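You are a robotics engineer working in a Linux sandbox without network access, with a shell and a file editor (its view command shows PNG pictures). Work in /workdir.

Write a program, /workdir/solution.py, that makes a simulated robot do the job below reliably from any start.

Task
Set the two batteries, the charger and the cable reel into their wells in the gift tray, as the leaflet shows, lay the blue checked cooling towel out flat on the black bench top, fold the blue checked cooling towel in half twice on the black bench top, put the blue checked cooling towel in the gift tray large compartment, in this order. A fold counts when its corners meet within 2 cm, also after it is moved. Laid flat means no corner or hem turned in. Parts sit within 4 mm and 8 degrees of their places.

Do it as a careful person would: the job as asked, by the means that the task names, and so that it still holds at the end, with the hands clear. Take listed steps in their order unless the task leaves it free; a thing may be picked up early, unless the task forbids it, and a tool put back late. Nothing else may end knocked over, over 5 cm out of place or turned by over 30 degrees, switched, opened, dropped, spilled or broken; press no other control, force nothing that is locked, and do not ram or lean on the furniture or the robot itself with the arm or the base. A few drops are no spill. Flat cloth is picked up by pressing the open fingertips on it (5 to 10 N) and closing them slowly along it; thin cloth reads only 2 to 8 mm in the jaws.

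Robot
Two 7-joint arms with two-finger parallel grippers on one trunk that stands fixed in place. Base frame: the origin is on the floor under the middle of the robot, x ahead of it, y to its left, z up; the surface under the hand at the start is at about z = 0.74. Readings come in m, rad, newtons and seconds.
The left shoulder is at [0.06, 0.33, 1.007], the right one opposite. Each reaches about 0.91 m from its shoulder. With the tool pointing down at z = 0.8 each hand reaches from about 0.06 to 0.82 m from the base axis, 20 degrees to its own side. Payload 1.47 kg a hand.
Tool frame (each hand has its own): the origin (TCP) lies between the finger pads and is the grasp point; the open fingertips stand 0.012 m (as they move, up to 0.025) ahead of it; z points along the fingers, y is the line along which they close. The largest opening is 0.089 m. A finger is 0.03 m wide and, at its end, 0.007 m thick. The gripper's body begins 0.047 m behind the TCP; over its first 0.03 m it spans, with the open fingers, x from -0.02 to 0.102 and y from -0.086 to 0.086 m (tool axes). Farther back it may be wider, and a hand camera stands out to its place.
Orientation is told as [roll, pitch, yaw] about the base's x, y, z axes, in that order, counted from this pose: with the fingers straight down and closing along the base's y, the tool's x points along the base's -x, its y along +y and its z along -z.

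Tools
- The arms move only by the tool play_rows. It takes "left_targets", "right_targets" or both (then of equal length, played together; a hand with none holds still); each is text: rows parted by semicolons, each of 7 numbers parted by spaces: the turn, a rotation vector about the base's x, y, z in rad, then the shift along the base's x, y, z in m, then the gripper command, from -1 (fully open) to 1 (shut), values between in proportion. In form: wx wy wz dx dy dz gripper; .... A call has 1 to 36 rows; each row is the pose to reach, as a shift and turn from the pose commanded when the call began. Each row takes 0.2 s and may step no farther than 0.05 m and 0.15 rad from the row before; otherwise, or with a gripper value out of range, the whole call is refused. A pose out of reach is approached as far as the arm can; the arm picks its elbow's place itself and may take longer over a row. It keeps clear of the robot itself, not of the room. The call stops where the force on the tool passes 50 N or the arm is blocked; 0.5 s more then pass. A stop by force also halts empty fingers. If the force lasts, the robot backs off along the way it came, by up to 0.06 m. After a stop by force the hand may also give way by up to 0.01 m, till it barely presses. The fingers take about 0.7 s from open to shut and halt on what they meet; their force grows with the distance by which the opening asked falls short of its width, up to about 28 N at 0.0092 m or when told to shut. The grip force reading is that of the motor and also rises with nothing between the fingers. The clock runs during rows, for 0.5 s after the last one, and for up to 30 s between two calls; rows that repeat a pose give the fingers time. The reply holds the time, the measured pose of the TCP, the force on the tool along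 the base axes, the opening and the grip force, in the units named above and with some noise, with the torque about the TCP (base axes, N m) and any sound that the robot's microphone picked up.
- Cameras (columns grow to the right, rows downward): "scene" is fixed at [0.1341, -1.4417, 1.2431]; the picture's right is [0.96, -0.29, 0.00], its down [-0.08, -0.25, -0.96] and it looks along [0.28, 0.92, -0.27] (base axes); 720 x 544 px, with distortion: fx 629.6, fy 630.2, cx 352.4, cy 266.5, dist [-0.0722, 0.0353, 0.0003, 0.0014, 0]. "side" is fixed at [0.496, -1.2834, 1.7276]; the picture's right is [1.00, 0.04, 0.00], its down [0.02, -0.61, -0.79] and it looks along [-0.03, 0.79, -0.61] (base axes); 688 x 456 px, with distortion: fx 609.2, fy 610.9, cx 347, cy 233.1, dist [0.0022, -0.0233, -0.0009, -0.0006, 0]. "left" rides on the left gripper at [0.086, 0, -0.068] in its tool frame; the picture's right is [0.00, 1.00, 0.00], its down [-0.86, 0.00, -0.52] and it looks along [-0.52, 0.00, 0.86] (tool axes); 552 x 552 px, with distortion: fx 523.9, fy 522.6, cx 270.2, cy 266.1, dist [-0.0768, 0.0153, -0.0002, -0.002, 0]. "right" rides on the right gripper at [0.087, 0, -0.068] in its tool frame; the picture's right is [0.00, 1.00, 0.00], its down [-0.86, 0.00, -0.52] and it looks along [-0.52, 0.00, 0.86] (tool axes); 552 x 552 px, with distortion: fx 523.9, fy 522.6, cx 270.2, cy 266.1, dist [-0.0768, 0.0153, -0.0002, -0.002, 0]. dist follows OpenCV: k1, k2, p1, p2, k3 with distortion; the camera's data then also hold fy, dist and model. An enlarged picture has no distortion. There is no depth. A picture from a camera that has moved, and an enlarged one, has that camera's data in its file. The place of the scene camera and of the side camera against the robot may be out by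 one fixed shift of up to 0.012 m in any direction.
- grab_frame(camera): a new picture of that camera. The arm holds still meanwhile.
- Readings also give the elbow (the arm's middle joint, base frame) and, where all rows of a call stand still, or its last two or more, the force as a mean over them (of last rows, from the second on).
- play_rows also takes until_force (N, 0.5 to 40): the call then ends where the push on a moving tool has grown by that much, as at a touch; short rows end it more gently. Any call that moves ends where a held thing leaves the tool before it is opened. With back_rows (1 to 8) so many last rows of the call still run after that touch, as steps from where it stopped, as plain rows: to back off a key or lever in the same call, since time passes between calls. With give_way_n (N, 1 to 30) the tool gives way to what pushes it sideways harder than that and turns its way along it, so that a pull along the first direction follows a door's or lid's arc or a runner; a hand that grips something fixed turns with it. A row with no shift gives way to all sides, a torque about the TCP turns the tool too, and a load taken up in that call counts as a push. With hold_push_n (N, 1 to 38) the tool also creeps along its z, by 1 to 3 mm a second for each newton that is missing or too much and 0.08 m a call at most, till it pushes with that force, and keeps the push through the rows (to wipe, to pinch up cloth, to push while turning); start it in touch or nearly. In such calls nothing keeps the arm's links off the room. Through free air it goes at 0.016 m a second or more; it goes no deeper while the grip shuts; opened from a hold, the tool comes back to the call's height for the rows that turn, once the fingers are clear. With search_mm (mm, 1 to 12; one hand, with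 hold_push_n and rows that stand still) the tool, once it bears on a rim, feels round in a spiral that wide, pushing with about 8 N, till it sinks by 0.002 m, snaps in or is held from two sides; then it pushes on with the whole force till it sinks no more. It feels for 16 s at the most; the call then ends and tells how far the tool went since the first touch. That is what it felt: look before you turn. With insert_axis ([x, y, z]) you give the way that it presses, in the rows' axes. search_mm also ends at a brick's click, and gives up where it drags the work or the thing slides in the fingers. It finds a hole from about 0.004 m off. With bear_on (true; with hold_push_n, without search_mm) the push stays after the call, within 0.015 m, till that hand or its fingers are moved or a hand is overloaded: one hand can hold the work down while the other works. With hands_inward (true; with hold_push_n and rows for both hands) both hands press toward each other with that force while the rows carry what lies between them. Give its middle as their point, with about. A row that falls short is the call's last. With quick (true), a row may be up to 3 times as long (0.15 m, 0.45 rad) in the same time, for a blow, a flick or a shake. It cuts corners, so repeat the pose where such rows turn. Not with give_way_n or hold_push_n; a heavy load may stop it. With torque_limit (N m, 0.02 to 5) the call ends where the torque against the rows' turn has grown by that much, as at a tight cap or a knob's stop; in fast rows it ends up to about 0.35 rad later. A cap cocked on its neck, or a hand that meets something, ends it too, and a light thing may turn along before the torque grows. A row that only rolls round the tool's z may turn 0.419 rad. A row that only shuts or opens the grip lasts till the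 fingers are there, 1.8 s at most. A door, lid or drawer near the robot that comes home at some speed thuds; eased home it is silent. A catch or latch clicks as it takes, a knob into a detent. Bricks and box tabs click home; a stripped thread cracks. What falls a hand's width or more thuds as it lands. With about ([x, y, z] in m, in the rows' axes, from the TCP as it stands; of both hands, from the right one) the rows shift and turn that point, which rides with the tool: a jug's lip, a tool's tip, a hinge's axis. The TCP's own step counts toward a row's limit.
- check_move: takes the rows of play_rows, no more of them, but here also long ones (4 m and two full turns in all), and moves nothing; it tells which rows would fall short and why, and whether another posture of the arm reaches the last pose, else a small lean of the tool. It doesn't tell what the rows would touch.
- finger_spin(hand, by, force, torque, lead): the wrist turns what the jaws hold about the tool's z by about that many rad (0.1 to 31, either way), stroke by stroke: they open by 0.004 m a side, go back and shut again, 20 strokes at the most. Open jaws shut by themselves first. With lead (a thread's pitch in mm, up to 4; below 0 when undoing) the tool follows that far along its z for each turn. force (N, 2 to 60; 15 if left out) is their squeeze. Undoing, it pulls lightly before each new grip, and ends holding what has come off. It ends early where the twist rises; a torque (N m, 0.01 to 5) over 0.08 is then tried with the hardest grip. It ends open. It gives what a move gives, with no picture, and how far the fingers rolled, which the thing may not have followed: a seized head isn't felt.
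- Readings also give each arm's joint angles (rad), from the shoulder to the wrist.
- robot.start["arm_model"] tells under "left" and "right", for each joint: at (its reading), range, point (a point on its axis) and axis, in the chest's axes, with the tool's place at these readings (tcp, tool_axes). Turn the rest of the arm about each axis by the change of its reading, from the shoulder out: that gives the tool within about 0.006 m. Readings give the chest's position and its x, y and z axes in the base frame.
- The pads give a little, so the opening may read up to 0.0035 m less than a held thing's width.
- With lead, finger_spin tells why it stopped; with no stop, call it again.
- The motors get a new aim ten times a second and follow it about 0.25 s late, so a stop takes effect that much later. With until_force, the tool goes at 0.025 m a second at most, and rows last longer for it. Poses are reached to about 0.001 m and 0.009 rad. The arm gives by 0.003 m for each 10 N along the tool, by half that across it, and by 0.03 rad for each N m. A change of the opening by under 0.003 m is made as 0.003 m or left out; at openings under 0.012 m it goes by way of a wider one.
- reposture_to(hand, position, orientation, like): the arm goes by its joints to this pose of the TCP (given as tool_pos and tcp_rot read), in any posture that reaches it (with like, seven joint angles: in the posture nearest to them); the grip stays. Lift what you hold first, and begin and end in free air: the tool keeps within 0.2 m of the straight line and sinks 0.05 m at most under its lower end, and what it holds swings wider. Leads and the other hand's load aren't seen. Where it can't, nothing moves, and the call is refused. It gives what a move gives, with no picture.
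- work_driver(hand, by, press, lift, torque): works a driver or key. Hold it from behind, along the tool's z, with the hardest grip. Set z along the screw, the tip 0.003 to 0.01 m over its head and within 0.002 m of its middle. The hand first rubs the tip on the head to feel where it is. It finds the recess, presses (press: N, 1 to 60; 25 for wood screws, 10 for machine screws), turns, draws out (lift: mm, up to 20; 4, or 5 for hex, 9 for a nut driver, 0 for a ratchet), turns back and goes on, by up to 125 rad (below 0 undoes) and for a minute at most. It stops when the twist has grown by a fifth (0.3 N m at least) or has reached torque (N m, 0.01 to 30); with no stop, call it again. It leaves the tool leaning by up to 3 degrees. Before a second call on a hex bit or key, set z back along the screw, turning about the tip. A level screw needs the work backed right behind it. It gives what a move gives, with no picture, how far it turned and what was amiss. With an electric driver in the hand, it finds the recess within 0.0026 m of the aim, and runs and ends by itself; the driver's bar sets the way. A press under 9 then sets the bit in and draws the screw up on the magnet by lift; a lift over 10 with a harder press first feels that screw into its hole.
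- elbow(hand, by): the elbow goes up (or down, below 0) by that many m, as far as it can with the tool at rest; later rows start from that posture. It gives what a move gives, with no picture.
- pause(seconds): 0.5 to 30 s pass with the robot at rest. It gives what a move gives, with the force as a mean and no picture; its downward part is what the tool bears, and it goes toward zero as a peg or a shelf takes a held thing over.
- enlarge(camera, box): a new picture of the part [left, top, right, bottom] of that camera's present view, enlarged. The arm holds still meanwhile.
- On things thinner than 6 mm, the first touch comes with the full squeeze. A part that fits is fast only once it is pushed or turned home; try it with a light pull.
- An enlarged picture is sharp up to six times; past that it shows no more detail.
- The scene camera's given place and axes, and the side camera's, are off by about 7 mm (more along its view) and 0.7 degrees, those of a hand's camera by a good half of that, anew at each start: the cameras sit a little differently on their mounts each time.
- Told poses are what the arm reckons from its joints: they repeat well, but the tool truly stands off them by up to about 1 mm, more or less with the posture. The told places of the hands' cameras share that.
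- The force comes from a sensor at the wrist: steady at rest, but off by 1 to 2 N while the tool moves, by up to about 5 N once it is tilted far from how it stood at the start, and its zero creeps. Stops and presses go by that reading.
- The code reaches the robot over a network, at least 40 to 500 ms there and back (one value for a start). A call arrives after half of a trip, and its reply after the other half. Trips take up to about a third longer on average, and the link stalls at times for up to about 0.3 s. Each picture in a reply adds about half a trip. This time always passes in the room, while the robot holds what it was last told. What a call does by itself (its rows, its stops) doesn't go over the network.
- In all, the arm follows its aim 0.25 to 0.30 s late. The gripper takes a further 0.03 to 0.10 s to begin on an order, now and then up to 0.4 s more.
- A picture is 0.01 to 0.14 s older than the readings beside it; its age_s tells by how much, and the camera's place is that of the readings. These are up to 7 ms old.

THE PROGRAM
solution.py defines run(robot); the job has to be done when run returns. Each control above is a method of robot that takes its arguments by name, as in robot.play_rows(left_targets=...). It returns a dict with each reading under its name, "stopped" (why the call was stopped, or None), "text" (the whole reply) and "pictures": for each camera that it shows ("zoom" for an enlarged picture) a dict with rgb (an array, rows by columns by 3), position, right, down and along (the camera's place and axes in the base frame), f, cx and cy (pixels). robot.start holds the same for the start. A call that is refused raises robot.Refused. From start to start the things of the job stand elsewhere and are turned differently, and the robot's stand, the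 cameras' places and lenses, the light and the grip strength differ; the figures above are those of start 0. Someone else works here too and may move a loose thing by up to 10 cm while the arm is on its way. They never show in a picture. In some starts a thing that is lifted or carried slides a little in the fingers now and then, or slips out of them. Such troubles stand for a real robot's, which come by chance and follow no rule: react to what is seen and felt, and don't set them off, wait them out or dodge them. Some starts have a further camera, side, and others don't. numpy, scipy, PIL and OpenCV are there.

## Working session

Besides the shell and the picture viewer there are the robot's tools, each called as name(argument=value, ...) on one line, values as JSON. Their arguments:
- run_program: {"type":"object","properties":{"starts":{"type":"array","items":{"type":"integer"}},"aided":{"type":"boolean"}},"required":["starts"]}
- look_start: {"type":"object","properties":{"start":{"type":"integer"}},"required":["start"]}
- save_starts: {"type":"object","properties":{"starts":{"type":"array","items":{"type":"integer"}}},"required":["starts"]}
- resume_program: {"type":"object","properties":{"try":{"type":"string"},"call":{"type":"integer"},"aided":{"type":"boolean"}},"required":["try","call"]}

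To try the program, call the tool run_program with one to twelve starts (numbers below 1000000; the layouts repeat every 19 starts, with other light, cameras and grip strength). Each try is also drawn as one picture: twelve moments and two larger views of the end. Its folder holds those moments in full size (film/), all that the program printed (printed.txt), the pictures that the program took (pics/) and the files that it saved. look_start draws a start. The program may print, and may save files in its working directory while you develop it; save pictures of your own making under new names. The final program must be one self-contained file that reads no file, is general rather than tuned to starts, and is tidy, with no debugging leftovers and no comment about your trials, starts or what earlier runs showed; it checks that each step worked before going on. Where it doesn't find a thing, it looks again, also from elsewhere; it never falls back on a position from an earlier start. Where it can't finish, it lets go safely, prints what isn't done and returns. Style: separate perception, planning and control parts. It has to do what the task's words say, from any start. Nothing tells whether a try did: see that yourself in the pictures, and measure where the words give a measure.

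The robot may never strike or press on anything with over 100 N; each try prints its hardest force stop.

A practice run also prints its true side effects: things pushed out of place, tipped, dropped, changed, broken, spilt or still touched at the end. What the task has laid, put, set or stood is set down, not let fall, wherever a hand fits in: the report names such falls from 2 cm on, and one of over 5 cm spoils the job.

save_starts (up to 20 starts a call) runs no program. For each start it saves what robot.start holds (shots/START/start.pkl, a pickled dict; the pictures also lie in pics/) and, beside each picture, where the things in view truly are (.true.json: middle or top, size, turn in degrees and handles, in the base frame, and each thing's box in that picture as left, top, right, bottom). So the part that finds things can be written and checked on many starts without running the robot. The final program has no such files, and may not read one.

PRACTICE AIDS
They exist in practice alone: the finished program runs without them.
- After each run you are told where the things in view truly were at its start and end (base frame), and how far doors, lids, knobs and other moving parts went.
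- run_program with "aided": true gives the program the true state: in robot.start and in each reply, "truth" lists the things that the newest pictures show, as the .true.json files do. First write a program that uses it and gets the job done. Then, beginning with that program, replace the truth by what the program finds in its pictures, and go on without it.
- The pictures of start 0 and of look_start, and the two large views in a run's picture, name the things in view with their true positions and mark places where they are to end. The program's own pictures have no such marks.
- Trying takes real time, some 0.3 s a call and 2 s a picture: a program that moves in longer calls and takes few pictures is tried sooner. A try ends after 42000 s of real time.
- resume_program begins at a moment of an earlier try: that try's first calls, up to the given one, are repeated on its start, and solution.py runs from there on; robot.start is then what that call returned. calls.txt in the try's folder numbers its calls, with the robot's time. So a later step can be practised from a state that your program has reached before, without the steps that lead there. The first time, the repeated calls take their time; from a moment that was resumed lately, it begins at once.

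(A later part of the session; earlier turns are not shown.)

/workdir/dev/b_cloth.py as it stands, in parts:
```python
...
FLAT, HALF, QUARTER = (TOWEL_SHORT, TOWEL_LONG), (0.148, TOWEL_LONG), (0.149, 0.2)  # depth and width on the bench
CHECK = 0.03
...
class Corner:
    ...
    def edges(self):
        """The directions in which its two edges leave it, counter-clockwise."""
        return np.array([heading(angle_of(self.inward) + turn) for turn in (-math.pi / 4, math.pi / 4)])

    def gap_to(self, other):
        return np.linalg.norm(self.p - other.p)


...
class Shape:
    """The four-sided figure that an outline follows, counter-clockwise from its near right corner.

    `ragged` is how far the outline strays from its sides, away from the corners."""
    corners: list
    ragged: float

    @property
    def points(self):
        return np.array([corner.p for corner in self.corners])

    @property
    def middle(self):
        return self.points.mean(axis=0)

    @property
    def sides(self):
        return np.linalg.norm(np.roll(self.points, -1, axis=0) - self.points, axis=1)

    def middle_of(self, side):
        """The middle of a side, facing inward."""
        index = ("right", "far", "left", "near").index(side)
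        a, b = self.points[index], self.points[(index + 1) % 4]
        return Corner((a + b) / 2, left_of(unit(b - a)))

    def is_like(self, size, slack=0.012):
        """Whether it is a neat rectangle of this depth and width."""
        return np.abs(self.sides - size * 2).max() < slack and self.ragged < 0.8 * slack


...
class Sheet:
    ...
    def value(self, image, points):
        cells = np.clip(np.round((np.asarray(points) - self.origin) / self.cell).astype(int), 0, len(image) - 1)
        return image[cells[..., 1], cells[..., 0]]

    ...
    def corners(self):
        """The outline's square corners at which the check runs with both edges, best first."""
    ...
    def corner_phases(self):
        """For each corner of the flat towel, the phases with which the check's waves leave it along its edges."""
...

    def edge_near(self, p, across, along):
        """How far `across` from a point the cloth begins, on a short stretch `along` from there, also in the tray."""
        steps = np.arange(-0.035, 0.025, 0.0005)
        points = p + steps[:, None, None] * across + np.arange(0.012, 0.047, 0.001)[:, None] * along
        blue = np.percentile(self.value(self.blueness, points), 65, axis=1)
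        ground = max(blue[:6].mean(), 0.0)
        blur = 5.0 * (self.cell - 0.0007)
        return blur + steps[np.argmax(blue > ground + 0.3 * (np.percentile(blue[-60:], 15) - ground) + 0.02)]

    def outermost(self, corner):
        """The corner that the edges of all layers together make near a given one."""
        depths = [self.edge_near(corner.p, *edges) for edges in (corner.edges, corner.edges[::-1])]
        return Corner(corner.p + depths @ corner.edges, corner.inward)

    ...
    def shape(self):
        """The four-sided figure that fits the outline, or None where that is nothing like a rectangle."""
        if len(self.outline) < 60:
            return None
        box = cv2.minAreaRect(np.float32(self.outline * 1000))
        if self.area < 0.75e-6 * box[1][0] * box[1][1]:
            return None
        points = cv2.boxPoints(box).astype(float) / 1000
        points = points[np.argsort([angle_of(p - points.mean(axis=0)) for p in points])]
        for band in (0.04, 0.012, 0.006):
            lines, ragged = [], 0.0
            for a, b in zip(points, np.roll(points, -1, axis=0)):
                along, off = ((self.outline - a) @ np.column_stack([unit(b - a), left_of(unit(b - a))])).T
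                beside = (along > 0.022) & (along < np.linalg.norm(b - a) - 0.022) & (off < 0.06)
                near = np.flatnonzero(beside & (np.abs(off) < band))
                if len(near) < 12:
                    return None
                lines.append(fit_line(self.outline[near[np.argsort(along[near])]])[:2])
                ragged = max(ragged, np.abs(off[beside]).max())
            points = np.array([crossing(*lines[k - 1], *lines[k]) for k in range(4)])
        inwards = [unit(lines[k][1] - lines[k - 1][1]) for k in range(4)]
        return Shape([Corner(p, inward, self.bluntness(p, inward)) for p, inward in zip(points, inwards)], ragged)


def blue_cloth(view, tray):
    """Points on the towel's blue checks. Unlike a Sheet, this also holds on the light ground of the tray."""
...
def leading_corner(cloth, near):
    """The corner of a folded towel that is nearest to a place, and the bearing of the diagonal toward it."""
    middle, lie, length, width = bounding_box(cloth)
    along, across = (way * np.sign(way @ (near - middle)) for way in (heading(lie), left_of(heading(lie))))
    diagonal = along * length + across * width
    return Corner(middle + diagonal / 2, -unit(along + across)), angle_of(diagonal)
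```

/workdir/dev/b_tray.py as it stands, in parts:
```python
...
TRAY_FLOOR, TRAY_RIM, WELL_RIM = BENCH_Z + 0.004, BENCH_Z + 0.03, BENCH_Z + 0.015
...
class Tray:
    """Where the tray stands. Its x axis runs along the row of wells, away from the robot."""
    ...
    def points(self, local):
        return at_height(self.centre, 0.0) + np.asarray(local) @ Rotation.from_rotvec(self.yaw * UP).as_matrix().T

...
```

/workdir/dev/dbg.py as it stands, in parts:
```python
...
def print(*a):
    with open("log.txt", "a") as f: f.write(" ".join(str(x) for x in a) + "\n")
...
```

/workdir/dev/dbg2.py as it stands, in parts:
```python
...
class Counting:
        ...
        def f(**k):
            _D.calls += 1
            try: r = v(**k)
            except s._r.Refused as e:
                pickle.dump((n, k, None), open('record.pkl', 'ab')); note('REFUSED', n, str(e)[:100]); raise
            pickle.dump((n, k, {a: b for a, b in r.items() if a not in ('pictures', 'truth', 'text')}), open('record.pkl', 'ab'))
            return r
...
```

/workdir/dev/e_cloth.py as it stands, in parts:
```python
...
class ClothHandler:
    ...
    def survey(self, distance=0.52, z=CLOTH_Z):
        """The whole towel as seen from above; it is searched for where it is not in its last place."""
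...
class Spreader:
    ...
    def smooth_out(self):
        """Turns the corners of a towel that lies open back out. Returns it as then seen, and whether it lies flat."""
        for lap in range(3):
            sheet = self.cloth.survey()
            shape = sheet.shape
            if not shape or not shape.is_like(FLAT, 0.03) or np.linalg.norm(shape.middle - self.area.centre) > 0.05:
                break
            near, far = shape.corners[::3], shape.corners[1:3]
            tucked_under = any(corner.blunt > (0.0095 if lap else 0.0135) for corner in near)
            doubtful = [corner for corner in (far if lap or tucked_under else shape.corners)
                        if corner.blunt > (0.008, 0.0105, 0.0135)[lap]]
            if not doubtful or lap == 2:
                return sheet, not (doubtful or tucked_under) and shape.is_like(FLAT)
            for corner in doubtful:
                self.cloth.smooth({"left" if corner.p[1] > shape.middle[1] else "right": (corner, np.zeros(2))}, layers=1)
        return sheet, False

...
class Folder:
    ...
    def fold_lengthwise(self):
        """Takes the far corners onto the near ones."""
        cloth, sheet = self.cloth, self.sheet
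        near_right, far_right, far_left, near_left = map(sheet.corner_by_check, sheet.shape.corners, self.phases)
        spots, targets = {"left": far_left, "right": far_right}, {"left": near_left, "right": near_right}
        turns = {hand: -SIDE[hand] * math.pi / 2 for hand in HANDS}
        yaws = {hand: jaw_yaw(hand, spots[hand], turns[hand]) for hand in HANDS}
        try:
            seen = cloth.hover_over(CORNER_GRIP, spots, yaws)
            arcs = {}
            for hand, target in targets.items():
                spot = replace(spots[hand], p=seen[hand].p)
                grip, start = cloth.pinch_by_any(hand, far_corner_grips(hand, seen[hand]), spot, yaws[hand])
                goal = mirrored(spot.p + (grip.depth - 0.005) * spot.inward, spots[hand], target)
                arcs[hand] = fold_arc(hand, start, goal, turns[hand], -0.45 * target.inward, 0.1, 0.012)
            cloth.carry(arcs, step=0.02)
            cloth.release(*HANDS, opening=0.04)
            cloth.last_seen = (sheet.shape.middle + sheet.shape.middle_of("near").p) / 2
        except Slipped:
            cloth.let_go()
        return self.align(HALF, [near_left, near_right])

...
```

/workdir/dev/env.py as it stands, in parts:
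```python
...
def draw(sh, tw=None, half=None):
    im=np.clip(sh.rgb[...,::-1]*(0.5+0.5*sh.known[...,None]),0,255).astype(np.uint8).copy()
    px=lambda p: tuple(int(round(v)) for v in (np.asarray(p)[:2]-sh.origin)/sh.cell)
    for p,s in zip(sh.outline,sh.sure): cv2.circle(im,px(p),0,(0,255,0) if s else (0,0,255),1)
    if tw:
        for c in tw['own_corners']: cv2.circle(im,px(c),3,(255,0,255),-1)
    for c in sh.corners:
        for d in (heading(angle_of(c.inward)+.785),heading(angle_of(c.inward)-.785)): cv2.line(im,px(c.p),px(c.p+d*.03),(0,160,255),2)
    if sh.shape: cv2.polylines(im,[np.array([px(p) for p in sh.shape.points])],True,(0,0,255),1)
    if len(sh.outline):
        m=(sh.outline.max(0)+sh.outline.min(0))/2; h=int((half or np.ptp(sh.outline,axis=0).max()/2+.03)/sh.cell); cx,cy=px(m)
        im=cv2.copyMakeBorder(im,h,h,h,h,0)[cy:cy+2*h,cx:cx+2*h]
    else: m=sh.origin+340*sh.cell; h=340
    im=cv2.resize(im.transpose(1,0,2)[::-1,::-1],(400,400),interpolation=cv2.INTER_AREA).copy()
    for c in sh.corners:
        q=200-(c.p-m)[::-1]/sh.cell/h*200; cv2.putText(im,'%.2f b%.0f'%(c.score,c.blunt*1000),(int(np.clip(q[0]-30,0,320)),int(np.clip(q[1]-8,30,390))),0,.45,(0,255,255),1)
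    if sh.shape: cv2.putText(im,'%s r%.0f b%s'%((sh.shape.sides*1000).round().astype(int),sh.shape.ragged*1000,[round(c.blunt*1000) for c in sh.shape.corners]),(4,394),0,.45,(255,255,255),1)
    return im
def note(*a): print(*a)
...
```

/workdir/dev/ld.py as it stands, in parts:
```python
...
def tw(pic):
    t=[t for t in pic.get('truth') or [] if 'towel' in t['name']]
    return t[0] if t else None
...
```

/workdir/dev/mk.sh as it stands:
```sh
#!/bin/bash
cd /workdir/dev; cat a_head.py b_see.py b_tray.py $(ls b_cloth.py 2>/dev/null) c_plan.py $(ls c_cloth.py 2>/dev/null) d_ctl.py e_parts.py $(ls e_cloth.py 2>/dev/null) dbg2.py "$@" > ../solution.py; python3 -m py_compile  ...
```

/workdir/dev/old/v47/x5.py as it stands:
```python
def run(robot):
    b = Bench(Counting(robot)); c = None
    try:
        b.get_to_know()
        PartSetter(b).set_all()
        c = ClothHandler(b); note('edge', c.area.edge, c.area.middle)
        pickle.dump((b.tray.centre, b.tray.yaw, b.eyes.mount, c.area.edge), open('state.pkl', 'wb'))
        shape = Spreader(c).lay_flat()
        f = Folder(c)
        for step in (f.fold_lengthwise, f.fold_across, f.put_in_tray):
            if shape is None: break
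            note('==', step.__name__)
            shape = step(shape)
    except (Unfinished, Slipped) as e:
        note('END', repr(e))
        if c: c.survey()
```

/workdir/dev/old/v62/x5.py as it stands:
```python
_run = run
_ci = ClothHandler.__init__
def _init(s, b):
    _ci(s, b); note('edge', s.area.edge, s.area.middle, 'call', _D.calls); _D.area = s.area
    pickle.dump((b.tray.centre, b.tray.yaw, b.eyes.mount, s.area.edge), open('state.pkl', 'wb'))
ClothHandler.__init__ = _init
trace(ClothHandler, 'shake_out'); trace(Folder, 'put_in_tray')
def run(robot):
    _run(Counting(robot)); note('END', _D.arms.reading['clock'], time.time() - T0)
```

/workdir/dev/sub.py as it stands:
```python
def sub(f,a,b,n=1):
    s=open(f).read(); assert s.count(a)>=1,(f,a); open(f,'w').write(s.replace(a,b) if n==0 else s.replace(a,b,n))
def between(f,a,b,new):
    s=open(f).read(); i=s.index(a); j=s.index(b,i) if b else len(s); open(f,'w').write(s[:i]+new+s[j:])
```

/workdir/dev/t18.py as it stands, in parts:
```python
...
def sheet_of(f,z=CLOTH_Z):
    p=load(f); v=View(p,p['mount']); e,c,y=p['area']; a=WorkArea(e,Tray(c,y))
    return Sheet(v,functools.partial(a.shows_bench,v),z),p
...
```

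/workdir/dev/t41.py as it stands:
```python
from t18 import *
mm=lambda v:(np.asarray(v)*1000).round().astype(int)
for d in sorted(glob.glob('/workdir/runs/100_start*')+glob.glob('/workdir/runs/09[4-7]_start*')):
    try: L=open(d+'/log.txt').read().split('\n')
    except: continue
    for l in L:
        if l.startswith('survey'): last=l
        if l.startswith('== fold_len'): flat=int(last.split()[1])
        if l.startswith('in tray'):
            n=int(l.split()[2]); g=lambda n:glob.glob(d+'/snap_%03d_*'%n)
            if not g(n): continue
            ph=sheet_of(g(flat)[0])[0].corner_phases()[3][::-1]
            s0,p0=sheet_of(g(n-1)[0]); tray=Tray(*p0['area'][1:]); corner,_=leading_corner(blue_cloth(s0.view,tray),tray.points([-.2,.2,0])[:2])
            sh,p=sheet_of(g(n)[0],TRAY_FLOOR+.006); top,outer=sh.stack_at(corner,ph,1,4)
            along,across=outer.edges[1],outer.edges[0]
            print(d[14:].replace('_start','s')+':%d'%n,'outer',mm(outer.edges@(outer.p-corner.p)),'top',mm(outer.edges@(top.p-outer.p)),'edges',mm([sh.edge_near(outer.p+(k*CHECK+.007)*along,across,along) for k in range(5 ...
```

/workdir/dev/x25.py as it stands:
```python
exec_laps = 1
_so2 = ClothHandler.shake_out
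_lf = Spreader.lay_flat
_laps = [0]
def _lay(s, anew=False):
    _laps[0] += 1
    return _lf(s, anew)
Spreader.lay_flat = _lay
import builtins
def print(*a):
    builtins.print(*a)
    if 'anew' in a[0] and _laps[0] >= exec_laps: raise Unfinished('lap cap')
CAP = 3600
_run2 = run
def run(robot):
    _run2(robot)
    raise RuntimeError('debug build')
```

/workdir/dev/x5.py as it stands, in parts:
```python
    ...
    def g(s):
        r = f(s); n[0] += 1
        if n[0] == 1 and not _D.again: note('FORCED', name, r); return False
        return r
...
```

```bash
cd /workdir/dev; cat > t42.py <<'EOF'
from t18 import *
np.set_printoptions(linewidth=250)
for run,n,ks in (('100_start134',80,(0,2,4)),('095_start78',56,(2,4)),('096_start83',75,(1,)),('100_start133',58,(0,4))):
    d='/workdir/runs/'+run; g=lambda n:glob.glob(d+'/snap_%03d_*'%n)
    s0,p0=sheet_of(g(n-1)[0]); tray=Tray(*p0['area'][1:]); corner,_=leading_corner(blue_cloth(s0.view,tray),tray.points([-.2,.2,0])[:2])
    sh,p=sheet_of(g(n)[0],TRAY_FLOOR+.006); outer=sh.outermost(sh.outermost(corner)); along,across=outer.edges[1],outer.edges[0]
    for k in ks:
        P=outer.p+(k*CHECK+.007)*along; steps=np.arange(-.035,.025,.0005)
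        pts=P+steps[:,None,None]*across+np.arange(.012,.047,.001)[:,None]*along
        b=np.percentile(sh.value(sh.blueness,pts),65,axis=1); gr=max(b[:6].mean(),0)
        print(run,k,'thr %.3f'%(gr+.3*(np.percentile(b[-60:],15)-gr)+.02),(b[::3]*100).round().astype(int))
EOF
python3 t42.py
```

```text
100_start134 0 thr 0.027 [ 0  0  1  1  2  2  1  1  1  1  1  1  1  2  1  1  0  0  0  0  0  0  0  2 16 29 33 32 30 31 32 32 33 28 13  9  8  8  8  8]
100_start134 2 thr 0.024 [ 0  0  1  2  2  2  1  1  1  1  1  1  1  1  1  1  1  0  0  1  1  0  0  0  4 17 29 31 29 28 27 26 24 23 16  9  7  6  6  7]
100_start134 4 thr 0.020 [ 0  0  0  1  2  1  1  0  1  1  1  1  1  1  1  0  0  0  0  0  0  0  0  0  1  8 23 29 31 32 31 31 33 34 29 17  9  7  7  7]
095_start78 2 thr 0.025 [ 0  0  0  0  0  0  0  0 -1  0  1  2  2  1  1  1  1  2  2  2  2  2  2  1  1  1  2  9 23 31 18 14 11 10 10 10 10  9  9 10]
095_start78 4 thr 0.023 [ 0  0  0  0  0  0  0  0 -1  0  0  1  2  2  2  2  2  2  2  2  2  2  1  1  1  1  1  0  0  0  3 12 12 10 10 10 10 10 10 10]
096_start83 1 thr 0.023 [-1 -1 -1  0 -1 -1  0  0  1  3  2  1  1  1  1  1  1  1  1  1  1  1  1  1  5 12 11 10 12 13  9  9  9  9  9  9 10 10 14 27]
100_start133 0 thr 0.036 [ 1  1  1 -1 -1 -1 -1 -1 -1  0 -1 -1  0  0  0  0  0  0  0  0  0  1  1  4 11 11  9  8  8  8  8  8  8  9 13 25 37 36 39 40]
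100_start133 4 thr 0.031 [ 1  1  1  0 -1 -1  0  0  0  0  0  0  0  0  0  0  1  1  1  1  1  1  1  1  6 15 12  9  8  8  8  7  7  7  8 10 18 33 37 38]
```

```bash
cd /workdir/dev; cat > p.py <<'EOF'
from sub import *
sub('b_cloth.py','''        return blur + steps[np.argmax(blue > ground + 0.3 * (np.percentile(blue[-60:], 15) - ground) + 0.02)]
''','''        level = ground + 0.3 * (np.percentile(blue[-60:], 15) - ground) + 0.02
        return blur + steps[np.argmax(blue > max(level, 0.038))]
''')
sub('b_cloth.py','''    def edge_near(self, p, across, along):
''','''    def own_corners(self):
        """Where the corners of a towel that lies open belong, as told by its check. A hem turned in makes them blunt."""
        found = map(self.corner_by_check, self.shape.corners, self.corner_phases())
        return [replace(corner, blunt=max(rough.blunt, np.linalg.norm(self.outline - corner.p, axis=1).min()))
                for corner, rough in zip(found, self.shape.corners)]

    def edge_near(self, p, across, along):
''')
sub('b_cloth.py','ragged = max(ragged, np.abs(off[beside]).max())','ragged = max(ragged, off[beside].max())')
sub('b_cloth.py','`ragged` is how far the outline strays from its sides','`ragged` is how far the outline falls short of its sides')
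sub('e_cloth.py','''        for lap in range(3):
            sheet = self.cloth.survey()
''','''        for lap in range(4):
            sheet = self.cloth.survey()
''')
sub('e_cloth.py','''            near, far = shape.corners[::3], shape.corners[1:3]
''','''            corners = sheet.own_corners()
            near, far = corners[::3], corners[1:3]
            note("own", mm([c.blunt for c in corners]), [c.score for c in corners])
''')
sub('e_cloth.py','''            doubtful = [corner for corner in (far if lap or tucked_under else shape.corners)
                        if corner.blunt > (0.008, 0.0105, 0.0135)[lap]]
            if not doubtful or lap == 2:
''','''            doubtful = [corner for corner in (far if lap or tucked_under else corners)
                        if corner.blunt > min(0.008 + 0.003 * lap, 0.0135)]
            if not doubtful or lap == 3:
''')
sub('e_cloth.py','map(sheet.corner_by_check, sheet.shape.corners, self.phases)','sheet.own_corners()')
EOF
python3 p.py; cat env.py | head -12; python3 t41.py | cut -c1-75 | awk 'NR%1==0' | grep -E "s134|s78|s83|s133|s135|s136|s127|s79|s129|s57"
cat > t43.py <<'EOF'
from t18 import *
mm=lambda v:(np.asarray(v)*1000).round().astype(int)
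n0=0
for d in sorted(glob.glob('/workdir/runs/100_start*')+glob.glob('/workdir/runs/09[67]_start*')):
    for l in open(d+'/log.txt'):
        if l.startswith('survey') and float(l.split()[4])>.92:
            n=int(l.split()[1]); f=glob.glob(d+'/snap_%03d_*'%n)
            if not f: continue
            sh,p=sheet_of(f[0])
            if not sh.shape or not sh.shape.is_like(FLAT,.03): continue
            n0+=1
            C=np.array(tw(p)['own_corners']); K=sh.own_corners()
            for i,(c,k) in enumerate(zip(sh.shape.corners,K)):
                t=C[np.argmin(np.linalg.norm(C[:,:2]-c.p,axis=1))]; lim=.0135 if i in(1,2) else .0095; T=np.linalg.norm(t[:2]-k.p)
                if (k.blunt>lim)!=(c.blunt>lim) or (k.blunt<lim and T>.021) or c.gap_to(k)>.012: print(d[14:].replace('_start','s')+':%d'%n,i,'old',mm(c.blunt),'new',mm(k.blunt),'score %.2f'%k.score,'moved',mm(c.edges@(k.p-c.p)),'true',mm(k.edges@(t[:2]-k.p)),mm(t[2]-.741),'like',sh.shape.is_like(FLAT))
print(n0)
EOF
python3 t43.py
```

```text
import sys; sys.path.insert(0,'/workdir/dev')
from ld import *
import os,time
for _f in ('a_head','b_see','b_tray','b_cloth','c_plan','c_cloth'):
    if os.path.exists('/workdir/dev/%s.py'%_f): exec(compile(open('/workdir/dev/%s.py'%_f).read(),_f,'exec'))
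np.set_printoptions(precision=4,suppress=True,linewidth=160)
def draw(sh, tw=None, half=None):
    im=np.clip(sh.rgb[...,::-1]*(0.5+0.5*sh.known[...,None]),0,255).astype(np.uint8).copy()
    px=lambda p: tuple(int(round(v)) for v in (np.asarray(p)[:2]-sh.origin)/sh.cell)
    for p,s in zip(sh.outline,sh.sure): cv2.circle(im,px(p),0,(0,255,0) if s else (0,0,255),1)
    if tw:
        for c in tw['own_corners']: cv2.circle(im,px(c),3,(255,0,255),-1)
094s57:85 outer [ 0 -5] top [-1  5] edges [ 0  0 -1 -1  0] 0,4,4 -5,-10,4 3
095s78:56 outer [ 0 -4] top [10  5] edges [ 0  2  5  8 11] 10,9,7 1,3,9 -2,
096s79:71 outer [-14  -4] top [2 2] edges [ 0  0  0 -1 -2] 1,-1,6 0,2,4 1,0
096s83:75 outer [-1  1] top [6 6] edges [0 1 2 3 4] -2,-3,8 -2,4,11 3,0,16 
100s127:105 outer [-14  -7] top [2 3] edges [ 0  0 -1 -1 -1] -1,-1,6 -3,1,4
100s129:65 outer [-12  -2] top [1 3] edges [0 0 0 0 0] -3,-6,8 1,4,4 2,3,20
100s133:58 outer [-16  -5] top [0 3] edges [-1 -1 -1  0  1] 6,2,8 1,-2,4 -1
100s134:80 outer [-1 -2] top [0 4] edges [0 0 1 2 3] 2,3,19 -2,-3,19 0,-1,8
100s135:87 outer [-10  -4] top [0 0] edges [ 0 -2 -4 -4 -5] 0,0,8 0,0,6 1,4
100s136:71 outer [-15  -3] top [1 2] edges [0 0 2 2 2] 4,1,6 -1,1,5 0,1,13 
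096s79:40 0 old 8 new 10 score 1.47 moved [ 1 -2] true [7 5] 0 like True
096s86:50 2 old 12 new 15 score 1.45 moved [-3  1] true [20 15] 24 like True
097s100:59 2 old 9 new 13 score 1.44 moved [-6  2] true [19 14] 15 like True
097s100:91 2 old 10 new 16 score 1.46 moved [-4 -1] true [24 18] 11 like True
097s100:104 3 old 9 new 12 score 1.46 moved [-1  1] true [14 17] 0 like True
097s100:130 2 old 8 new 13 score 1.40 moved [-7  2] true [16 15] 10 like True
097s100:131 2 old 8 new 12 score 1.40 moved [-6  0] true [15 16] 10 like True
097s100:134 2 old 8 new 11 score 1.45 moved [-3 -1] true [15 15] 17 like True
097s100:135 3 old 9 new 11 score 1.48 moved [0 0] true [14 11] 0 like True
097s101:137 1 old 1 new 3 score 1.39 moved [10 -2] true [-11  19] 15 like False
097s101:138 1 old 1 new 3 score 1.39 moved [10 -3] true [-11  19] 15 like False
097s102:46 1 old 10 new 20 score 1.13 moved [  0 -11] true [25 30] 14 like False
097s102:47 1 old 7 new 16 score 1.39 moved [-1 -8] true [16 27] 12 like True
097s91:45 1 old 9 new 14 score 1.05 moved [ 3 -8] true [15  4] 4 like True
097s92:65 2 old 24 new 43 score 1.16 moved [-13  -6] true [72 41] 19 like False
097s92:91 2 old 11 new 14 score 1.43 moved [-4 -1] true [13 10] 10 like True
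097s92:125 1 old 13 new 15 score 1.25 moved [-2  0] true [12 19] 8 like False
097s92:129 1 old 0 new 7 score 1.37 moved [  1 -13] true [11  3] 8 like False
097s92:130 1 old 0 new 8 score 1.35 moved [  1 -13] true [11  3] 8 like False
097s93:57 3 old 9 new 11 score 1.46 moved [-3  3] true [14 14] 0 like True
097s93:61 2 old 12 new 16 score 1.44 moved [-2 -1] true [18 22] 12 like True
097s94:77 1 old 5 new 12 score 1.01 moved [  5 -14] true [12  7] 10 like False
097s94:78 1 old 5 new 5 score 1.00 moved [ 1 15] true [ 11 -23] 10 like False
097s94:124 1 old 10 new 22 score 1.27 moved [  0 -13] true [25 30] 14 like False
097s94:125 1 old 6 new 17 score 1.32 moved [ -3 -10] true [12 28] 11 like True
097s94:151 2 old 7 new 18 score 1.13 moved [-13   4] true [28 15] 0 like False
097s94:161 3 old 4 new 12 score 1.30 moved [-1 -6] true [ 9 27] 10 like False
097s94:162 3 old 3 new 12 score 1.32 moved [-3 -5] true [10 26] 10 like True
097s94:181 1 old 10 new 20 score 1.39 moved [ 1 -9] true [10 36] 6 like True
097s94:182 1 old 6 new 16 score 1.29 moved [  0 -10] true [ 6 30] 8 like True
097s94:204 2 old 4 new 19 score 1.08 moved [-13  -1] true [33 10] 0 like False
097s95:42 1 old 7 new 14 score 0.77 moved [  3 -12] true [13  8] 3 like False
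097s95:43 1 old 7 new 14 score 0.77 moved [  4 -14] true [12  9] 3 like False
097s96:86 1 old 10 new 16 score 1.06 moved [  2 -10] true [19  5] 7 like True
097s96:86 3 old 7 new 10 score 1.48 moved [0 1] true [ 2 11] 0 like True
097s96:89 2 old 4 new 12 score 0.53 moved [ 11 -16] true [-21  38] 5 like False
097s96:90 2 old 4 new 11 score 0.54 moved [ 11 -15] true [-21  38] 5 like False
097s96:91 2 old 5 new 16 score 0.68 moved [ -2 -13] true [-11  36] 4 like False
097s96:94 1 old 11 new 15 score 1.42 moved [-1 -4] true [17 15] 17 like True
097s97:131 1 old 0 new 13 score 1.40 moved [ -3 -15] true [17  1] 3 like False
097s97:132 1 old 0 new 3 score 1.34 moved [-1 14] true [ 13 -29] 3 like False
097s98:66 2 old 13 new 17 score 1.46 moved [ 4 -7] true [20 16] 0 like True
097s98:81 1 old 8 new 21 score 0.98 moved [ -6 -13] true [19 26] 8 like False
097s98:140 1 old 24 new 38 score 0.72 moved [ -3 -14] true [39 39] 18 like False
097s98:152 1 old 10 new 10 score 0.98 moved [14 -6] true [ 8 22] 15 like False
100s127:55 0 old 9 new 19 score 1.39 moved [-6 -1] true [23  5] 0 like False
100s127:75 2 old 2 new 5 score 0.82 moved [14 -2] true [-26  21] 12 like False
100s127:76 2 old 2 new 5 score 0.80 moved [13 -1] true [-26  20] 12 like False
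100s127:84 2 old 7 new 19 score 0.83 moved [-11  -3] true [ 3 24] 6 like False
100s127:85 2 old 7 new 19 score 0.79 moved [-10  -4] true [ 3 24] 6 like False
100s127:86 2 old 8 new 20 score 0.85 moved [-11  -3] true [ 3 24] 6 like False
100s131:49 1 old 11 new 18 score 1.27 moved [ 1 -7] true [11 33] 16 like True
100s131:49 2 old 11 new 15 score 1.38 moved [ 0 -2] true [24 20] 13 like True
100s131:53 0 old 6 new 13 score 1.43 moved [-7  0] true [25  5] 0 like True
100s131:54 0 old 6 new 14 score 1.44 moved [-6  1] true [26  4] 0 like True
100s131:57 1 old 7 new 20 score 1.23 moved [-2 -9] true [ 8 29] 16 like True
100s131:58 1 old 7 new 19 score 1.22 moved [-2 -9] true [ 8 29] 16 like True
100s131:61 1 old 7 new 20 score 1.26 moved [ -1 -10] true [ 8 30] 16 like True
100s131:64 1 old 7 new 19 score 1.24 moved [-2 -9] true [ 8 29] 16 like True
100s134:57 1 old 7 new 15 score 0.91 moved [ 0 -8] true [19  3] 6 like False
100s134:58 1 old 7 new 15 score 0.88 moved [-1 -7] true [20  2] 6 like True
192
```

```bash
cd /workdir/dev; cat > p.py <<'EOF'
from sub import *
sub('e_cloth.py','min(0.008 + 0.003 * lap, 0.0135)','min(0.008 + 0.0035 * lap, 0.015)')
sub('e_cloth.py','(0.0095 if lap else 0.0135)','(0.0105 if lap else 0.0135)')
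EOF
python3 p.py; python3 mkf.py /tmp/final.py; python3 lint.py /tmp/final.py | grep -v -E "unused local|self.hand|SPACING"; python3 mkf.py; python3 mock.py 2>&1 | tail -8
sed -i "s/    raise RuntimeError('debug build')/    import os; os._exit(3)/" x25.py; ./mk.sh x5.py x25.py
```

```text
lines 2275 longest 124
quarter False
tray True
lay True
The towel is not neat on the bench: folding it anew.
The towel is not neat in the tray: folding it anew.
The towel is not neat on the bench: folding it anew.
U the towel's corners do not meet in the tray [4]
```

```bash
cd /workdir/dev; sed -i "s/    import os; os._exit(3)/    raise RuntimeError('debug build')/" x25.py; ./mk.sh x5.py x25.py; tail -4 ../solution.py
```

```text
_run2 = run
def run(robot):
    _run2(robot)
    raise RuntimeError('debug build')
```

run_program(starts=[139,140,141,142,143,144,145,146,147,148,149,150], aided=true)

```text
start 139: the program crashed; ended at 686 s after 393 calls; force stops 0; side effects: none; picture: runs/101_start139/film.png
truly, at the start (base frame, m): gift battery middle [0.492, 0.223, 0.749], turned -96.0 degrees; gift battery middle [0.323, -0.044, 0.749], turned -94.0 degrees; charger middle [0.322, -0.263, 0.751], turned 9.0 degrees; cable reel middle [0.473, 0.093, 0.749], turned -98.0 degrees; blue checked cooling towel middle [0.56, 0.485, 0.757], its own corners [[0.533, 0.569, 0.741], [0.462, 0.522, 0.741], [0.642, 0.404, 0.749], [0.724, 0.524, 0.741]], 32% lying open; black bench top top [0.62, 0.13, 0.74], turned 90.0 degrees; gift tray large compartment top [0.51, -0.141, 0.744], turned -90.0 degrees; gift tray middle [0.51, -0.19, 0.755], turned -90.0 degrees; leaflet middle [0.77, -0.144, 0.873], turned -93.0 degrees
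truly, at the end (base frame, m): gift battery middle [0.417, -0.291, 0.754], turned 0.0 degrees; gift battery middle [0.458, -0.29, 0.754], turned 0.0 degrees; charger middle [0.519, -0.29, 0.755], turned -90.0 degrees; cable reel middle [0.59, -0.291, 0.753], turned -101.0 degrees; blue checked cooling towel middle [0.503, -0.138, 0.748], its own corners [[0.408, -0.072, 0.75], [0.408, -0.07, 0.745], [0.411, -0.066, 0.754], [0.407, -0.069, 0.754]], 26% lying open; black bench top top [0.62, 0.13, 0.74], turned 90.0 degrees; gift tray large compartment top [0.51, -0.141, 0.744], turned -90.0 degrees
Traceback (most recent call last):
  File "solution.py", line 2480, in run
    raise RuntimeError('debug build')
RuntimeError: debug build

start 140: the program crashed; ended at 1004 s after 449 calls; force stops 0; side effects: none; picture: runs/101_start140/film.png
truly, at the start (base frame, m): gift battery middle [0.409, 0.118, 0.749], turned -82.0 degrees; gift battery middle [0.265, -0.27, 0.749], turned -175.0 degrees; charger middle [0.384, -0.498, 0.751], turned 147.0 degrees; cable reel middle [0.284, -0.079, 0.749], turned -93.0 degrees; blue checked cooling towel middle [0.419, 0.325, 0.758], its own corners [[0.397, 0.416, 0.741], [0.326, 0.383, 0.741], [0.5, 0.247, 0.741], [0.558, 0.369, 0.741]], 27% lying open; black bench top top [0.57, 0.03, 0.74], turned 90.0 degrees; gift tray large compartment top [0.46, -0.241, 0.744], turned -90.0 degrees; gift tray middle [0.46, -0.29, 0.755], turned -90.0 degrees; leaflet middle [0.78, -0.241, 0.873], turned -100.0 degrees
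truly, at the end (base frame, m): gift battery middle [0.367, -0.391, 0.754], turned 0.0 degrees; gift battery middle [0.407, -0.391, 0.753], turned 0.0 degrees; charger middle [0.469, -0.391, 0.755], turned -90.0 degrees; cable reel middle [0.541, -0.389, 0.753], turned -132.0 degrees; blue checked cooling towel middle [0.461, -0.235, 0.748], its own corners [[0.365, -0.17, 0.75], [0.364, -0.164, 0.751], [0.371, -0.162, 0.751], [0.371, -0.165, 0.75]], 26% lying open; black bench top top [0.57, 0.03, 0.74], turned 90.0 degrees; gift tray large compartment top [0.46, -0.241, 0.744], turned -90.0 degrees; gift tray middle [0.46, -0.29, 0.755], turned -90.0 degrees
Traceback (most recent call last):
  File "solution.py", line 2480, in run
    raise RuntimeError('debug build')
RuntimeError: debug build

start 141: the program crashed; ended at 898 s after 485 calls; force stops 0; side effects: none; picture: runs/101_start141/film.png
truly, at the start (base frame, m): gift battery middle [0.387, -0.179, 0.749], turned 14.0 degrees; gift battery middle [0.445, 0.004, 0.749], turned -126.0 degrees; charger middle [0.369, -0.394, 0.751], turned 27.0 degrees; cable reel middle [0.524, -0.04, 0.749], turned -97.0 degrees; blue checked cooling towel middle [0.635, 0.386, 0.756], its own corners [[0.574, 0.431, 0.741], [0.522, 0.37, 0.741], [0.751, 0.408, 0.742], [0.757, 0.475, 0.741]], 30% lying open; black bench top top [0.67, -0.02, 0.74], turned 90.0 degrees; gift tray large compartment top [0.56, -0.291, 0.744], turned -90.0 degrees; gift tray middle [0.56, -0.34, 0.755], turned -90.0 degrees; leaflet middle [0.832, -0.302, 0.873], turned -99.0 degrees
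truly, at the end (base frame, m): gift battery middle [0.507, -0.439, 0.754], turned 0.0 degrees; gift battery middle [0.465, -0.441, 0.753], turned 0.0 degrees; charger middle [0.567, -0.44, 0.755], turned -90.0 degrees; cable reel middle [0.64, -0.441, 0.753], turned -101.0 degrees; blue checked cooling towel middle [0.413, 0.057, 0.744], its own corners [[0.324, -0.013, 0.741], [0.353, -0.05, 0.744], [0.346, -0.03, 0.743], [0.347, -0.042, 0.741]], 27% lying open; black bench top top [0.67, -0.02, 0.74], turned 90.0 degrees; gift tray large compartment top [0.56, -0.291, 0.744], turned -90.0 degrees
The towel is not neat on the bench: folding it anew.
Not done: the towel flat, folded twice and into the tray (lap cap)
Traceback (most recent call last):
  File "solution.py", line 2480, in run
    raise RuntimeError('debug build')
RuntimeError: debug build

start 142: the program crashed; ended at 749 s after 405 calls; force stops 0; side effects: none; picture: runs/101_start142/film.png
truly, at the start (base frame, m): gift battery middle [0.348, 0.13, 0.749], turned 67.0 degrees; gift battery middle [0.258, -0.061, 0.749], turned 134.0 degrees; charger middle [0.29, -0.245, 0.751], turned -84.0 degrees; cable reel middle [0.391, 0.022, 0.749], turned -31.0 degrees; blue checked cooling towel middle [0.494, 0.434, 0.76], its own corners [[0.416, 0.488, 0.742], [0.397, 0.412, 0.741], [0.63, 0.461, 0.741], [0.601, 0.529, 0.741]], 27% lying open; black bench top top [0.57, 0.13, 0.74], turned 90.0 degrees; gift tray large compartment top [0.46, -0.141, 0.744], turned -90.0 degrees; gift tray middle [0.46, -0.19, 0.755], turned -90.0 degrees; leaflet middle [0.746, -0.04, 0.873], turned -86.0 degrees
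truly, at the end (base frame, m): gift battery middle [0.364, -0.292, 0.753], turned 0.0 degrees; gift battery middle [0.407, -0.292, 0.753], turned 0.0 degrees; charger middle [0.467, -0.29, 0.755], turned -90.0 degrees; cable reel middle [0.539, -0.29, 0.753], turned -32.0 degrees; blue checked cooling towel middle [0.454, -0.143, 0.748], its own corners [[0.36, -0.077, 0.75], [0.356, -0.081, 0.745], [0.363, -0.07, 0.76], [0.359, -0.074, 0.751]], 26% lying open; black bench top top [0.57, 0.13, 0.74], turned 90.0 degrees; gift tray large compartment top [0.46, -0.141, 0.744], turned -90.0 degrees
Traceback (most recent call last):
  File "solution.py", line 2480, in run
    raise RuntimeError('debug build')
RuntimeError: debug build

start 143: the program crashed; ended at 826 s after 382 calls; force stops 0; side effects: none; picture: runs/101_start143/film.png
truly, at the start (base frame, m): gift battery middle [0.28, -0.245, 0.749], turned -168.0 degrees; gift battery middle [0.399, -0.455, 0.749], turned 145.0 degrees; charger middle [0.341, -0.277, 0.751], turned 60.0 degrees; cable reel middle [0.408, 0.089, 0.749], turned 85.0 degrees; blue checked cooling towel middle [0.589, 0.377, 0.757], its own corners [[0.544, 0.443, 0.741], [0.48, 0.394, 0.741], [0.72, 0.384, 0.741], [0.745, 0.411, 0.741]], 29% lying open; black bench top top [0.62, 0.08, 0.74], turned 90.0 degrees; gift tray large compartment top [0.51, -0.191, 0.744], turned -90.0 degrees; gift tray middle [0.51, -0.24, 0.755], turned -90.0 degrees
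truly, at the end (base frame, m): gift battery middle [0.417, -0.338, 0.753], turned 0.0 degrees; gift battery middle [0.457, -0.338, 0.753], turned 0.0 degrees; charger middle [0.518, -0.338, 0.755], turned -90.0 degrees; cable reel middle [0.592, -0.337, 0.753], turned 85.0 degrees; blue checked cooling towel middle [0.372, 0.146, 0.747], its own corners [[0.276, 0.199, 0.746], [0.332, 0.048, 0.75], [0.31, 0.034, 0.741], [0.315, 0.03, 0.741]], 32% lying open; black bench top top [0.62, 0.08, 0.74], turned 90.0 degrees; gift tray large compartment top [0.51, -0.19, 0.744], turned -90.0 degrees
The towel is not neat on the bench: folding it anew.
Not done: the towel flat, folded twice and into the tray (lap cap)
Traceback (most recent call last):
  File "solution.py", line 2480, in run
    raise RuntimeError('debug build')
RuntimeError: debug build

start 144: the program crashed; ended at 799 s after 457 calls; force stops 0; side effects: none; picture: runs/101_start144/film.png
truly, at the start (base frame, m): gift battery middle [0.49, -0.01, 0.749], turned -141.0 degrees; gift battery middle [0.355, -0.306, 0.749], turned -179.0 degrees; charger middle [0.358, -0.419, 0.751], turned -47.0 degrees; cable reel middle [0.409, 0.049, 0.749], turned -171.0 degrees; blue checked cooling towel middle [0.617, 0.351, 0.758], its own corners [[0.564, 0.42, 0.741], [0.512, 0.369, 0.741], [0.723, 0.357, 0.741], [0.75, 0.43, 0.741]], 32% lying open; black bench top top [0.67, 0.03, 0.74], turned 90.0 degrees; gift tray large compartment top [0.56, -0.241, 0.744], turned -90.0 degrees; gift tray middle [0.56, -0.29, 0.755], turned -90.0 degrees; leaflet middle [0.842, -0.231, 0.873], turned -98.0 degrees
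truly, at the end (base frame, m): gift battery middle [0.466, -0.389, 0.753], turned 0.0 degrees; gift battery middle [0.509, -0.387, 0.754], turned 0.0 degrees; charger middle [0.569, -0.39, 0.755], turned -90.0 degrees; cable reel middle [0.639, -0.389, 0.753], turned -177.0 degrees; blue checked cooling towel middle [0.557, -0.239, 0.748], its own corners [[0.467, -0.176, 0.746], [0.461, -0.18, 0.746], [0.463, -0.164, 0.756], [0.46, -0.166, 0.753]], 27% lying open; black bench top top [0.67, 0.03, 0.74], turned 90.0 degrees; gift tray large compartment top [0.56, -0.24, 0.744], turned -90.0 degrees
Traceback (most recent call last):
  File "solution.py", line 2480, in run
    raise RuntimeError('debug build')
RuntimeError: debug build

start 145: the program crashed; ended at 1392 s after 644 calls; force stops 0; side effects: none; picture: runs/101_start145/film.png
truly, at the start (base frame, m): gift battery middle [0.34, -0.268, 0.749], turned 11.0 degrees; gift battery middle [0.418, -0.079, 0.749], turned -89.0 degrees; charger middle [0.367, -0.394, 0.751], turned -54.0 degrees; cable reel middle [0.383, 0.064, 0.749], turned 15.0 degrees; blue checked cooling towel middle [0.627, 0.29, 0.757], its own corners [[0.604, 0.367, 0.741], [0.526, 0.345, 0.741], [0.735, 0.192, 0.741], [0.791, 0.271, 0.741]], 30% lying open; black bench top top [0.67, 0.03, 0.74], turned 90.0 degrees; gift tray large compartment top [0.56, -0.241, 0.744], turned -90.0 degrees; gift tray middle [0.56, -0.29, 0.755], turned -90.0 degrees; leaflet middle [0.831, -0.193, 0.873], turned -83.0 degrees
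truly, at the end (base frame, m): gift battery middle [0.508, -0.39, 0.753], turned 0.0 degrees; gift battery middle [0.466, -0.388, 0.753], turned 0.0 degrees; charger middle [0.567, -0.389, 0.755], turned -90.0 degrees; cable reel middle [0.637, -0.388, 0.753], turned -5.0 degrees; blue checked cooling towel middle [0.56, -0.238, 0.748], its own corners [[0.469, -0.168, 0.747], [0.471, -0.169, 0.764], [0.465, -0.171, 0.745], [0.468, -0.169, 0.746]], 25% lying open; black bench top top [0.67, 0.03, 0.74], turned 90.0 degrees; gift tray large compartment top [0.56, -0.24, 0.744], turned -90.0 degrees
Traceback (most recent call last):
  File "solution.py", line 2480, in run
    raise RuntimeError('debug build')
RuntimeError: debug build

start 146: the program crashed; ended at 773 s after 420 calls; force stops 0; side effects: none; picture: runs/101_start146/film.png
truly, at the start (base frame, m): gift battery middle [0.45, 0.07, 0.749], turned -116.0 degrees; gift battery middle [0.34, 0.154, 0.749], turned 25.0 degrees; charger middle [0.344, -0.428, 0.751], turned 5.0 degrees; cable reel middle [0.528, 0.107, 0.749], turned 87.0 degrees; blue checked cooling towel middle [0.49, 0.427, 0.756], its own corners [[0.427, 0.487, 0.741], [0.39, 0.432, 0.741], [0.615, 0.399, 0.741], [0.609, 0.526, 0.741]], 31% lying open; black bench top top [0.62, 0.08, 0.74], turned 90.0 degrees; gift tray large compartment top [0.51, -0.191, 0.744], turned -90.0 degrees; gift tray middle [0.51, -0.24, 0.755], turned -90.0 degrees; leaflet middle [0.777, -0.198, 0.873], turned -87.0 degrees
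truly, at the end (base frame, m): gift battery middle [0.415, -0.342, 0.753], turned 0.0 degrees; gift battery middle [0.459, -0.341, 0.754], turned 0.0 degrees; charger middle [0.519, -0.339, 0.755], turned -90.0 degrees; cable reel middle [0.591, -0.339, 0.753], turned 86.0 degrees; blue checked cooling towel middle [0.509, -0.192, 0.748], its own corners [[0.418, -0.122, 0.745], [0.42, -0.118, 0.746], [0.421, -0.115, 0.748], [0.427, -0.119, 0.768]], 26% lying open; black bench top top [0.62, 0.08, 0.74], turned 90.0 degrees; gift tray large compartment top [0.51, -0.191, 0.744], turned -90.0 degrees
Traceback (most recent call last):
  File "solution.py", line 2480, in run
    raise RuntimeError('debug build')
RuntimeError: debug build

start 147: the program crashed; ended at 807 s after 435 calls; force stops 0; side effects: none; picture: runs/101_start147/film.png
truly, at the start (base frame, m): gift battery middle [0.526, 0.139, 0.749], turned 128.0 degrees; gift battery middle [0.4, 0.003, 0.749], turned -158.0 degrees; charger middle [0.355, -0.36, 0.751], turned -145.0 degrees; cable reel middle [0.369, -0.113, 0.749], turned -49.0 degrees; blue checked cooling towel middle [0.56, 0.375, 0.76], its own corners [[0.518, 0.443, 0.741], [0.476, 0.399, 0.741], [0.688, 0.355, 0.741], [0.681, 0.423, 0.746]], 24% lying open; black bench top top [0.67, 0.08, 0.74], turned 90.0 degrees; gift tray large compartment top [0.56, -0.191, 0.744], turned -90.0 degrees; gift tray middle [0.56, -0.24, 0.755], turned -90.0 degrees; leaflet middle [0.832, -0.09, 0.873], turned -85.0 degrees
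truly, at the end (base frame, m): gift battery middle [0.507, -0.342, 0.753], turned 0.0 degrees; gift battery middle [0.465, -0.34, 0.753], turned 0.0 degrees; charger middle [0.567, -0.34, 0.755], turned -90.0 degrees; cable reel middle [0.64, -0.341, 0.753], turned 33.0 degrees; blue checked cooling towel middle [0.553, -0.19, 0.748], its own corners [[0.459, -0.125, 0.747], [0.455, -0.123, 0.745], [0.462, -0.115, 0.752], [0.456, -0.127, 0.747]], 27% lying open; black bench top top [0.67, 0.08, 0.74], turned 90.0 degrees; gift tray large compartment top [0.56, -0.191, 0.744], turned -90.0 degrees
Traceback (most recent call last):
  File "solution.py", line 2480, in run
    raise RuntimeError('debug build')
RuntimeError: debug build

start 148: the program crashed; ended at 924 s after 448 calls; force stops 0; side effects: none; picture: runs/101_start148/film.png
truly, at the start (base frame, m): gift battery middle [0.343, 0.1, 0.749], turned -55.0 degrees; gift battery middle [0.302, -0.038, 0.749], turned 140.0 degrees; charger middle [0.329, -0.371, 0.751], turned -19.0 degrees; cable reel middle [0.456, -0.001, 0.749], turned -18.0 degrees; blue checked cooling towel middle [0.605, 0.443, 0.76], its own corners [[0.575, 0.507, 0.741], [0.511, 0.469, 0.741], [0.724, 0.414, 0.741], [0.727, 0.478, 0.745]], 21% lying open; black bench top top [0.62, 0.08, 0.74], turned 90.0 degrees; gift tray large compartment top [0.51, -0.191, 0.744], turned -90.0 degrees; gift tray middle [0.51, -0.24, 0.755], turned -90.0 degrees; leaflet middle [0.809, -0.16, 0.873], turned -92.0 degrees
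truly, at the end (base frame, m): gift battery middle [0.457, -0.339, 0.753], turned 0.0 degrees; gift battery middle [0.417, -0.341, 0.754], turned 0.0 degrees; charger middle [0.518, -0.341, 0.755], turned -90.0 degrees; cable reel middle [0.589, -0.34, 0.753], turned -17.0 degrees; blue checked cooling towel middle [0.379, 0.118, 0.745], its own corners [[0.308, 0.023, 0.741], [0.312, 0.027, 0.743], [0.315, 0.027, 0.747], [0.306, 0.022, 0.747]], 26% lying open; black bench top top [0.62, 0.08, 0.74], turned 90.0 degrees; gift tray large compartment top [0.51, -0.191, 0.744], turned -90.0 degrees
The towel is not neat on the bench: folding it anew.
Not done: the towel flat, folded twice and into the tray (lap cap)
Traceback (most recent call last):
  File "solution.py", line 2480, in run
    raise RuntimeError('debug build')
RuntimeError: debug build

start 149: the program crashed; ended at 879 s after 450 calls; force stops 0; side effects: none; picture: runs/101_start149/film.png
truly, at the start (base frame, m): gift battery middle [0.253, -0.196, 0.749], turned 26.0 degrees; gift battery middle [0.277, -0.292, 0.749], turned 13.0 degrees; charger middle [0.273, -0.466, 0.751], turned 10.0 degrees; cable reel middle [0.269, -0.061, 0.749], turned -40.0 degrees; blue checked cooling towel middle [0.467, 0.299, 0.757], its own corners [[0.399, 0.353, 0.741], [0.359, 0.282, 0.741], [0.585, 0.31, 0.752], [0.568, 0.376, 0.741]], 27% lying open; black bench top top [0.57, -0.02, 0.74], turned 90.0 degrees; gift tray large compartment top [0.46, -0.291, 0.744], turned -90.0 degrees; gift tray middle [0.46, -0.34, 0.755], turned -90.0 degrees; leaflet middle [0.747, -0.325, 0.873], turned -80.0 degrees
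truly, at the end (base frame, m): gift battery middle [0.367, -0.439, 0.754], turned 0.0 degrees; gift battery middle [0.407, -0.439, 0.753], turned 0.0 degrees; charger middle [0.47, -0.439, 0.755], turned -90.0 degrees; cable reel middle [0.541, -0.439, 0.753], turned -67.0 degrees; blue checked cooling towel middle [0.337, 0.056, 0.755], its own corners [[0.327, -0.02, 0.751], [0.215, 0.029, 0.747], [0.275, -0.027, 0.745], [0.28, -0.023, 0.746]], 24% lying open; black bench top top [0.57, -0.02, 0.74], turned 90.0 degrees; gift tray large compartment top [0.46, -0.291, 0.744], turned -90.0 degrees; gift tray middle [0.46, -0.34, 0.755], turned -90.0 degrees
The towel is not neat on the bench: folding it anew.
Not done: the towel flat, folded twice and into the tray (lap cap)
Traceback (most recent call last):
  File "solution.py", line 2480, in run
    raise RuntimeError('debug build')
RuntimeError: debug build

start 150: the program crashed; ended at 945 s after 520 calls; force stops 0; side effects: none; picture: runs/101_start150/film.png
truly, at the start (base frame, m): gift battery middle [0.255, -0.439, 0.749], turned 149.0 degrees; gift battery middle [0.367, -0.009, 0.749], turned 124.0 degrees; charger middle [0.275, -0.299, 0.751], turned -112.0 degrees; cable reel middle [0.272, -0.08, 0.749], turned -156.0 degrees; blue checked cooling towel middle [0.506, 0.395, 0.759], its own corners [[0.453, 0.452, 0.741], [0.41, 0.387, 0.742], [0.642, 0.377, 0.742], [0.585, 0.5, 0.741]], 27% lying open; black bench top top [0.57, 0.08, 0.74], turned 90.0 degrees; gift tray large compartment top [0.46, -0.191, 0.744], turned -90.0 degrees; gift tray middle [0.46, -0.24, 0.755], turned -90.0 degrees; leaflet middle [0.744, -0.183, 0.873], turned -95.0 degrees
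truly, at the end (base frame, m): gift battery middle [0.409, -0.34, 0.754], turned 0.0 degrees; gift battery middle [0.365, -0.339, 0.753], turned 0.0 degrees; charger middle [0.469, -0.341, 0.755], turned -90.0 degrees; cable reel middle [0.541, -0.338, 0.753], turned 124.0 degrees; blue checked cooling towel middle [0.458, -0.191, 0.749], its own corners [[0.366, -0.119, 0.745], [0.369, -0.122, 0.747], [0.369, -0.114, 0.755], [0.373, -0.116, 0.762]], 26% lying open; black bench top top [0.57, 0.08, 0.74], turned 90.0 degrees; gift tray large compartment top [0.46, -0.191, 0.744], turned -90.0 degrees
Traceback (most recent call last):
  File "solution.py", line 2480, in run
    raise RuntimeError('debug build')
RuntimeError: debug build
```

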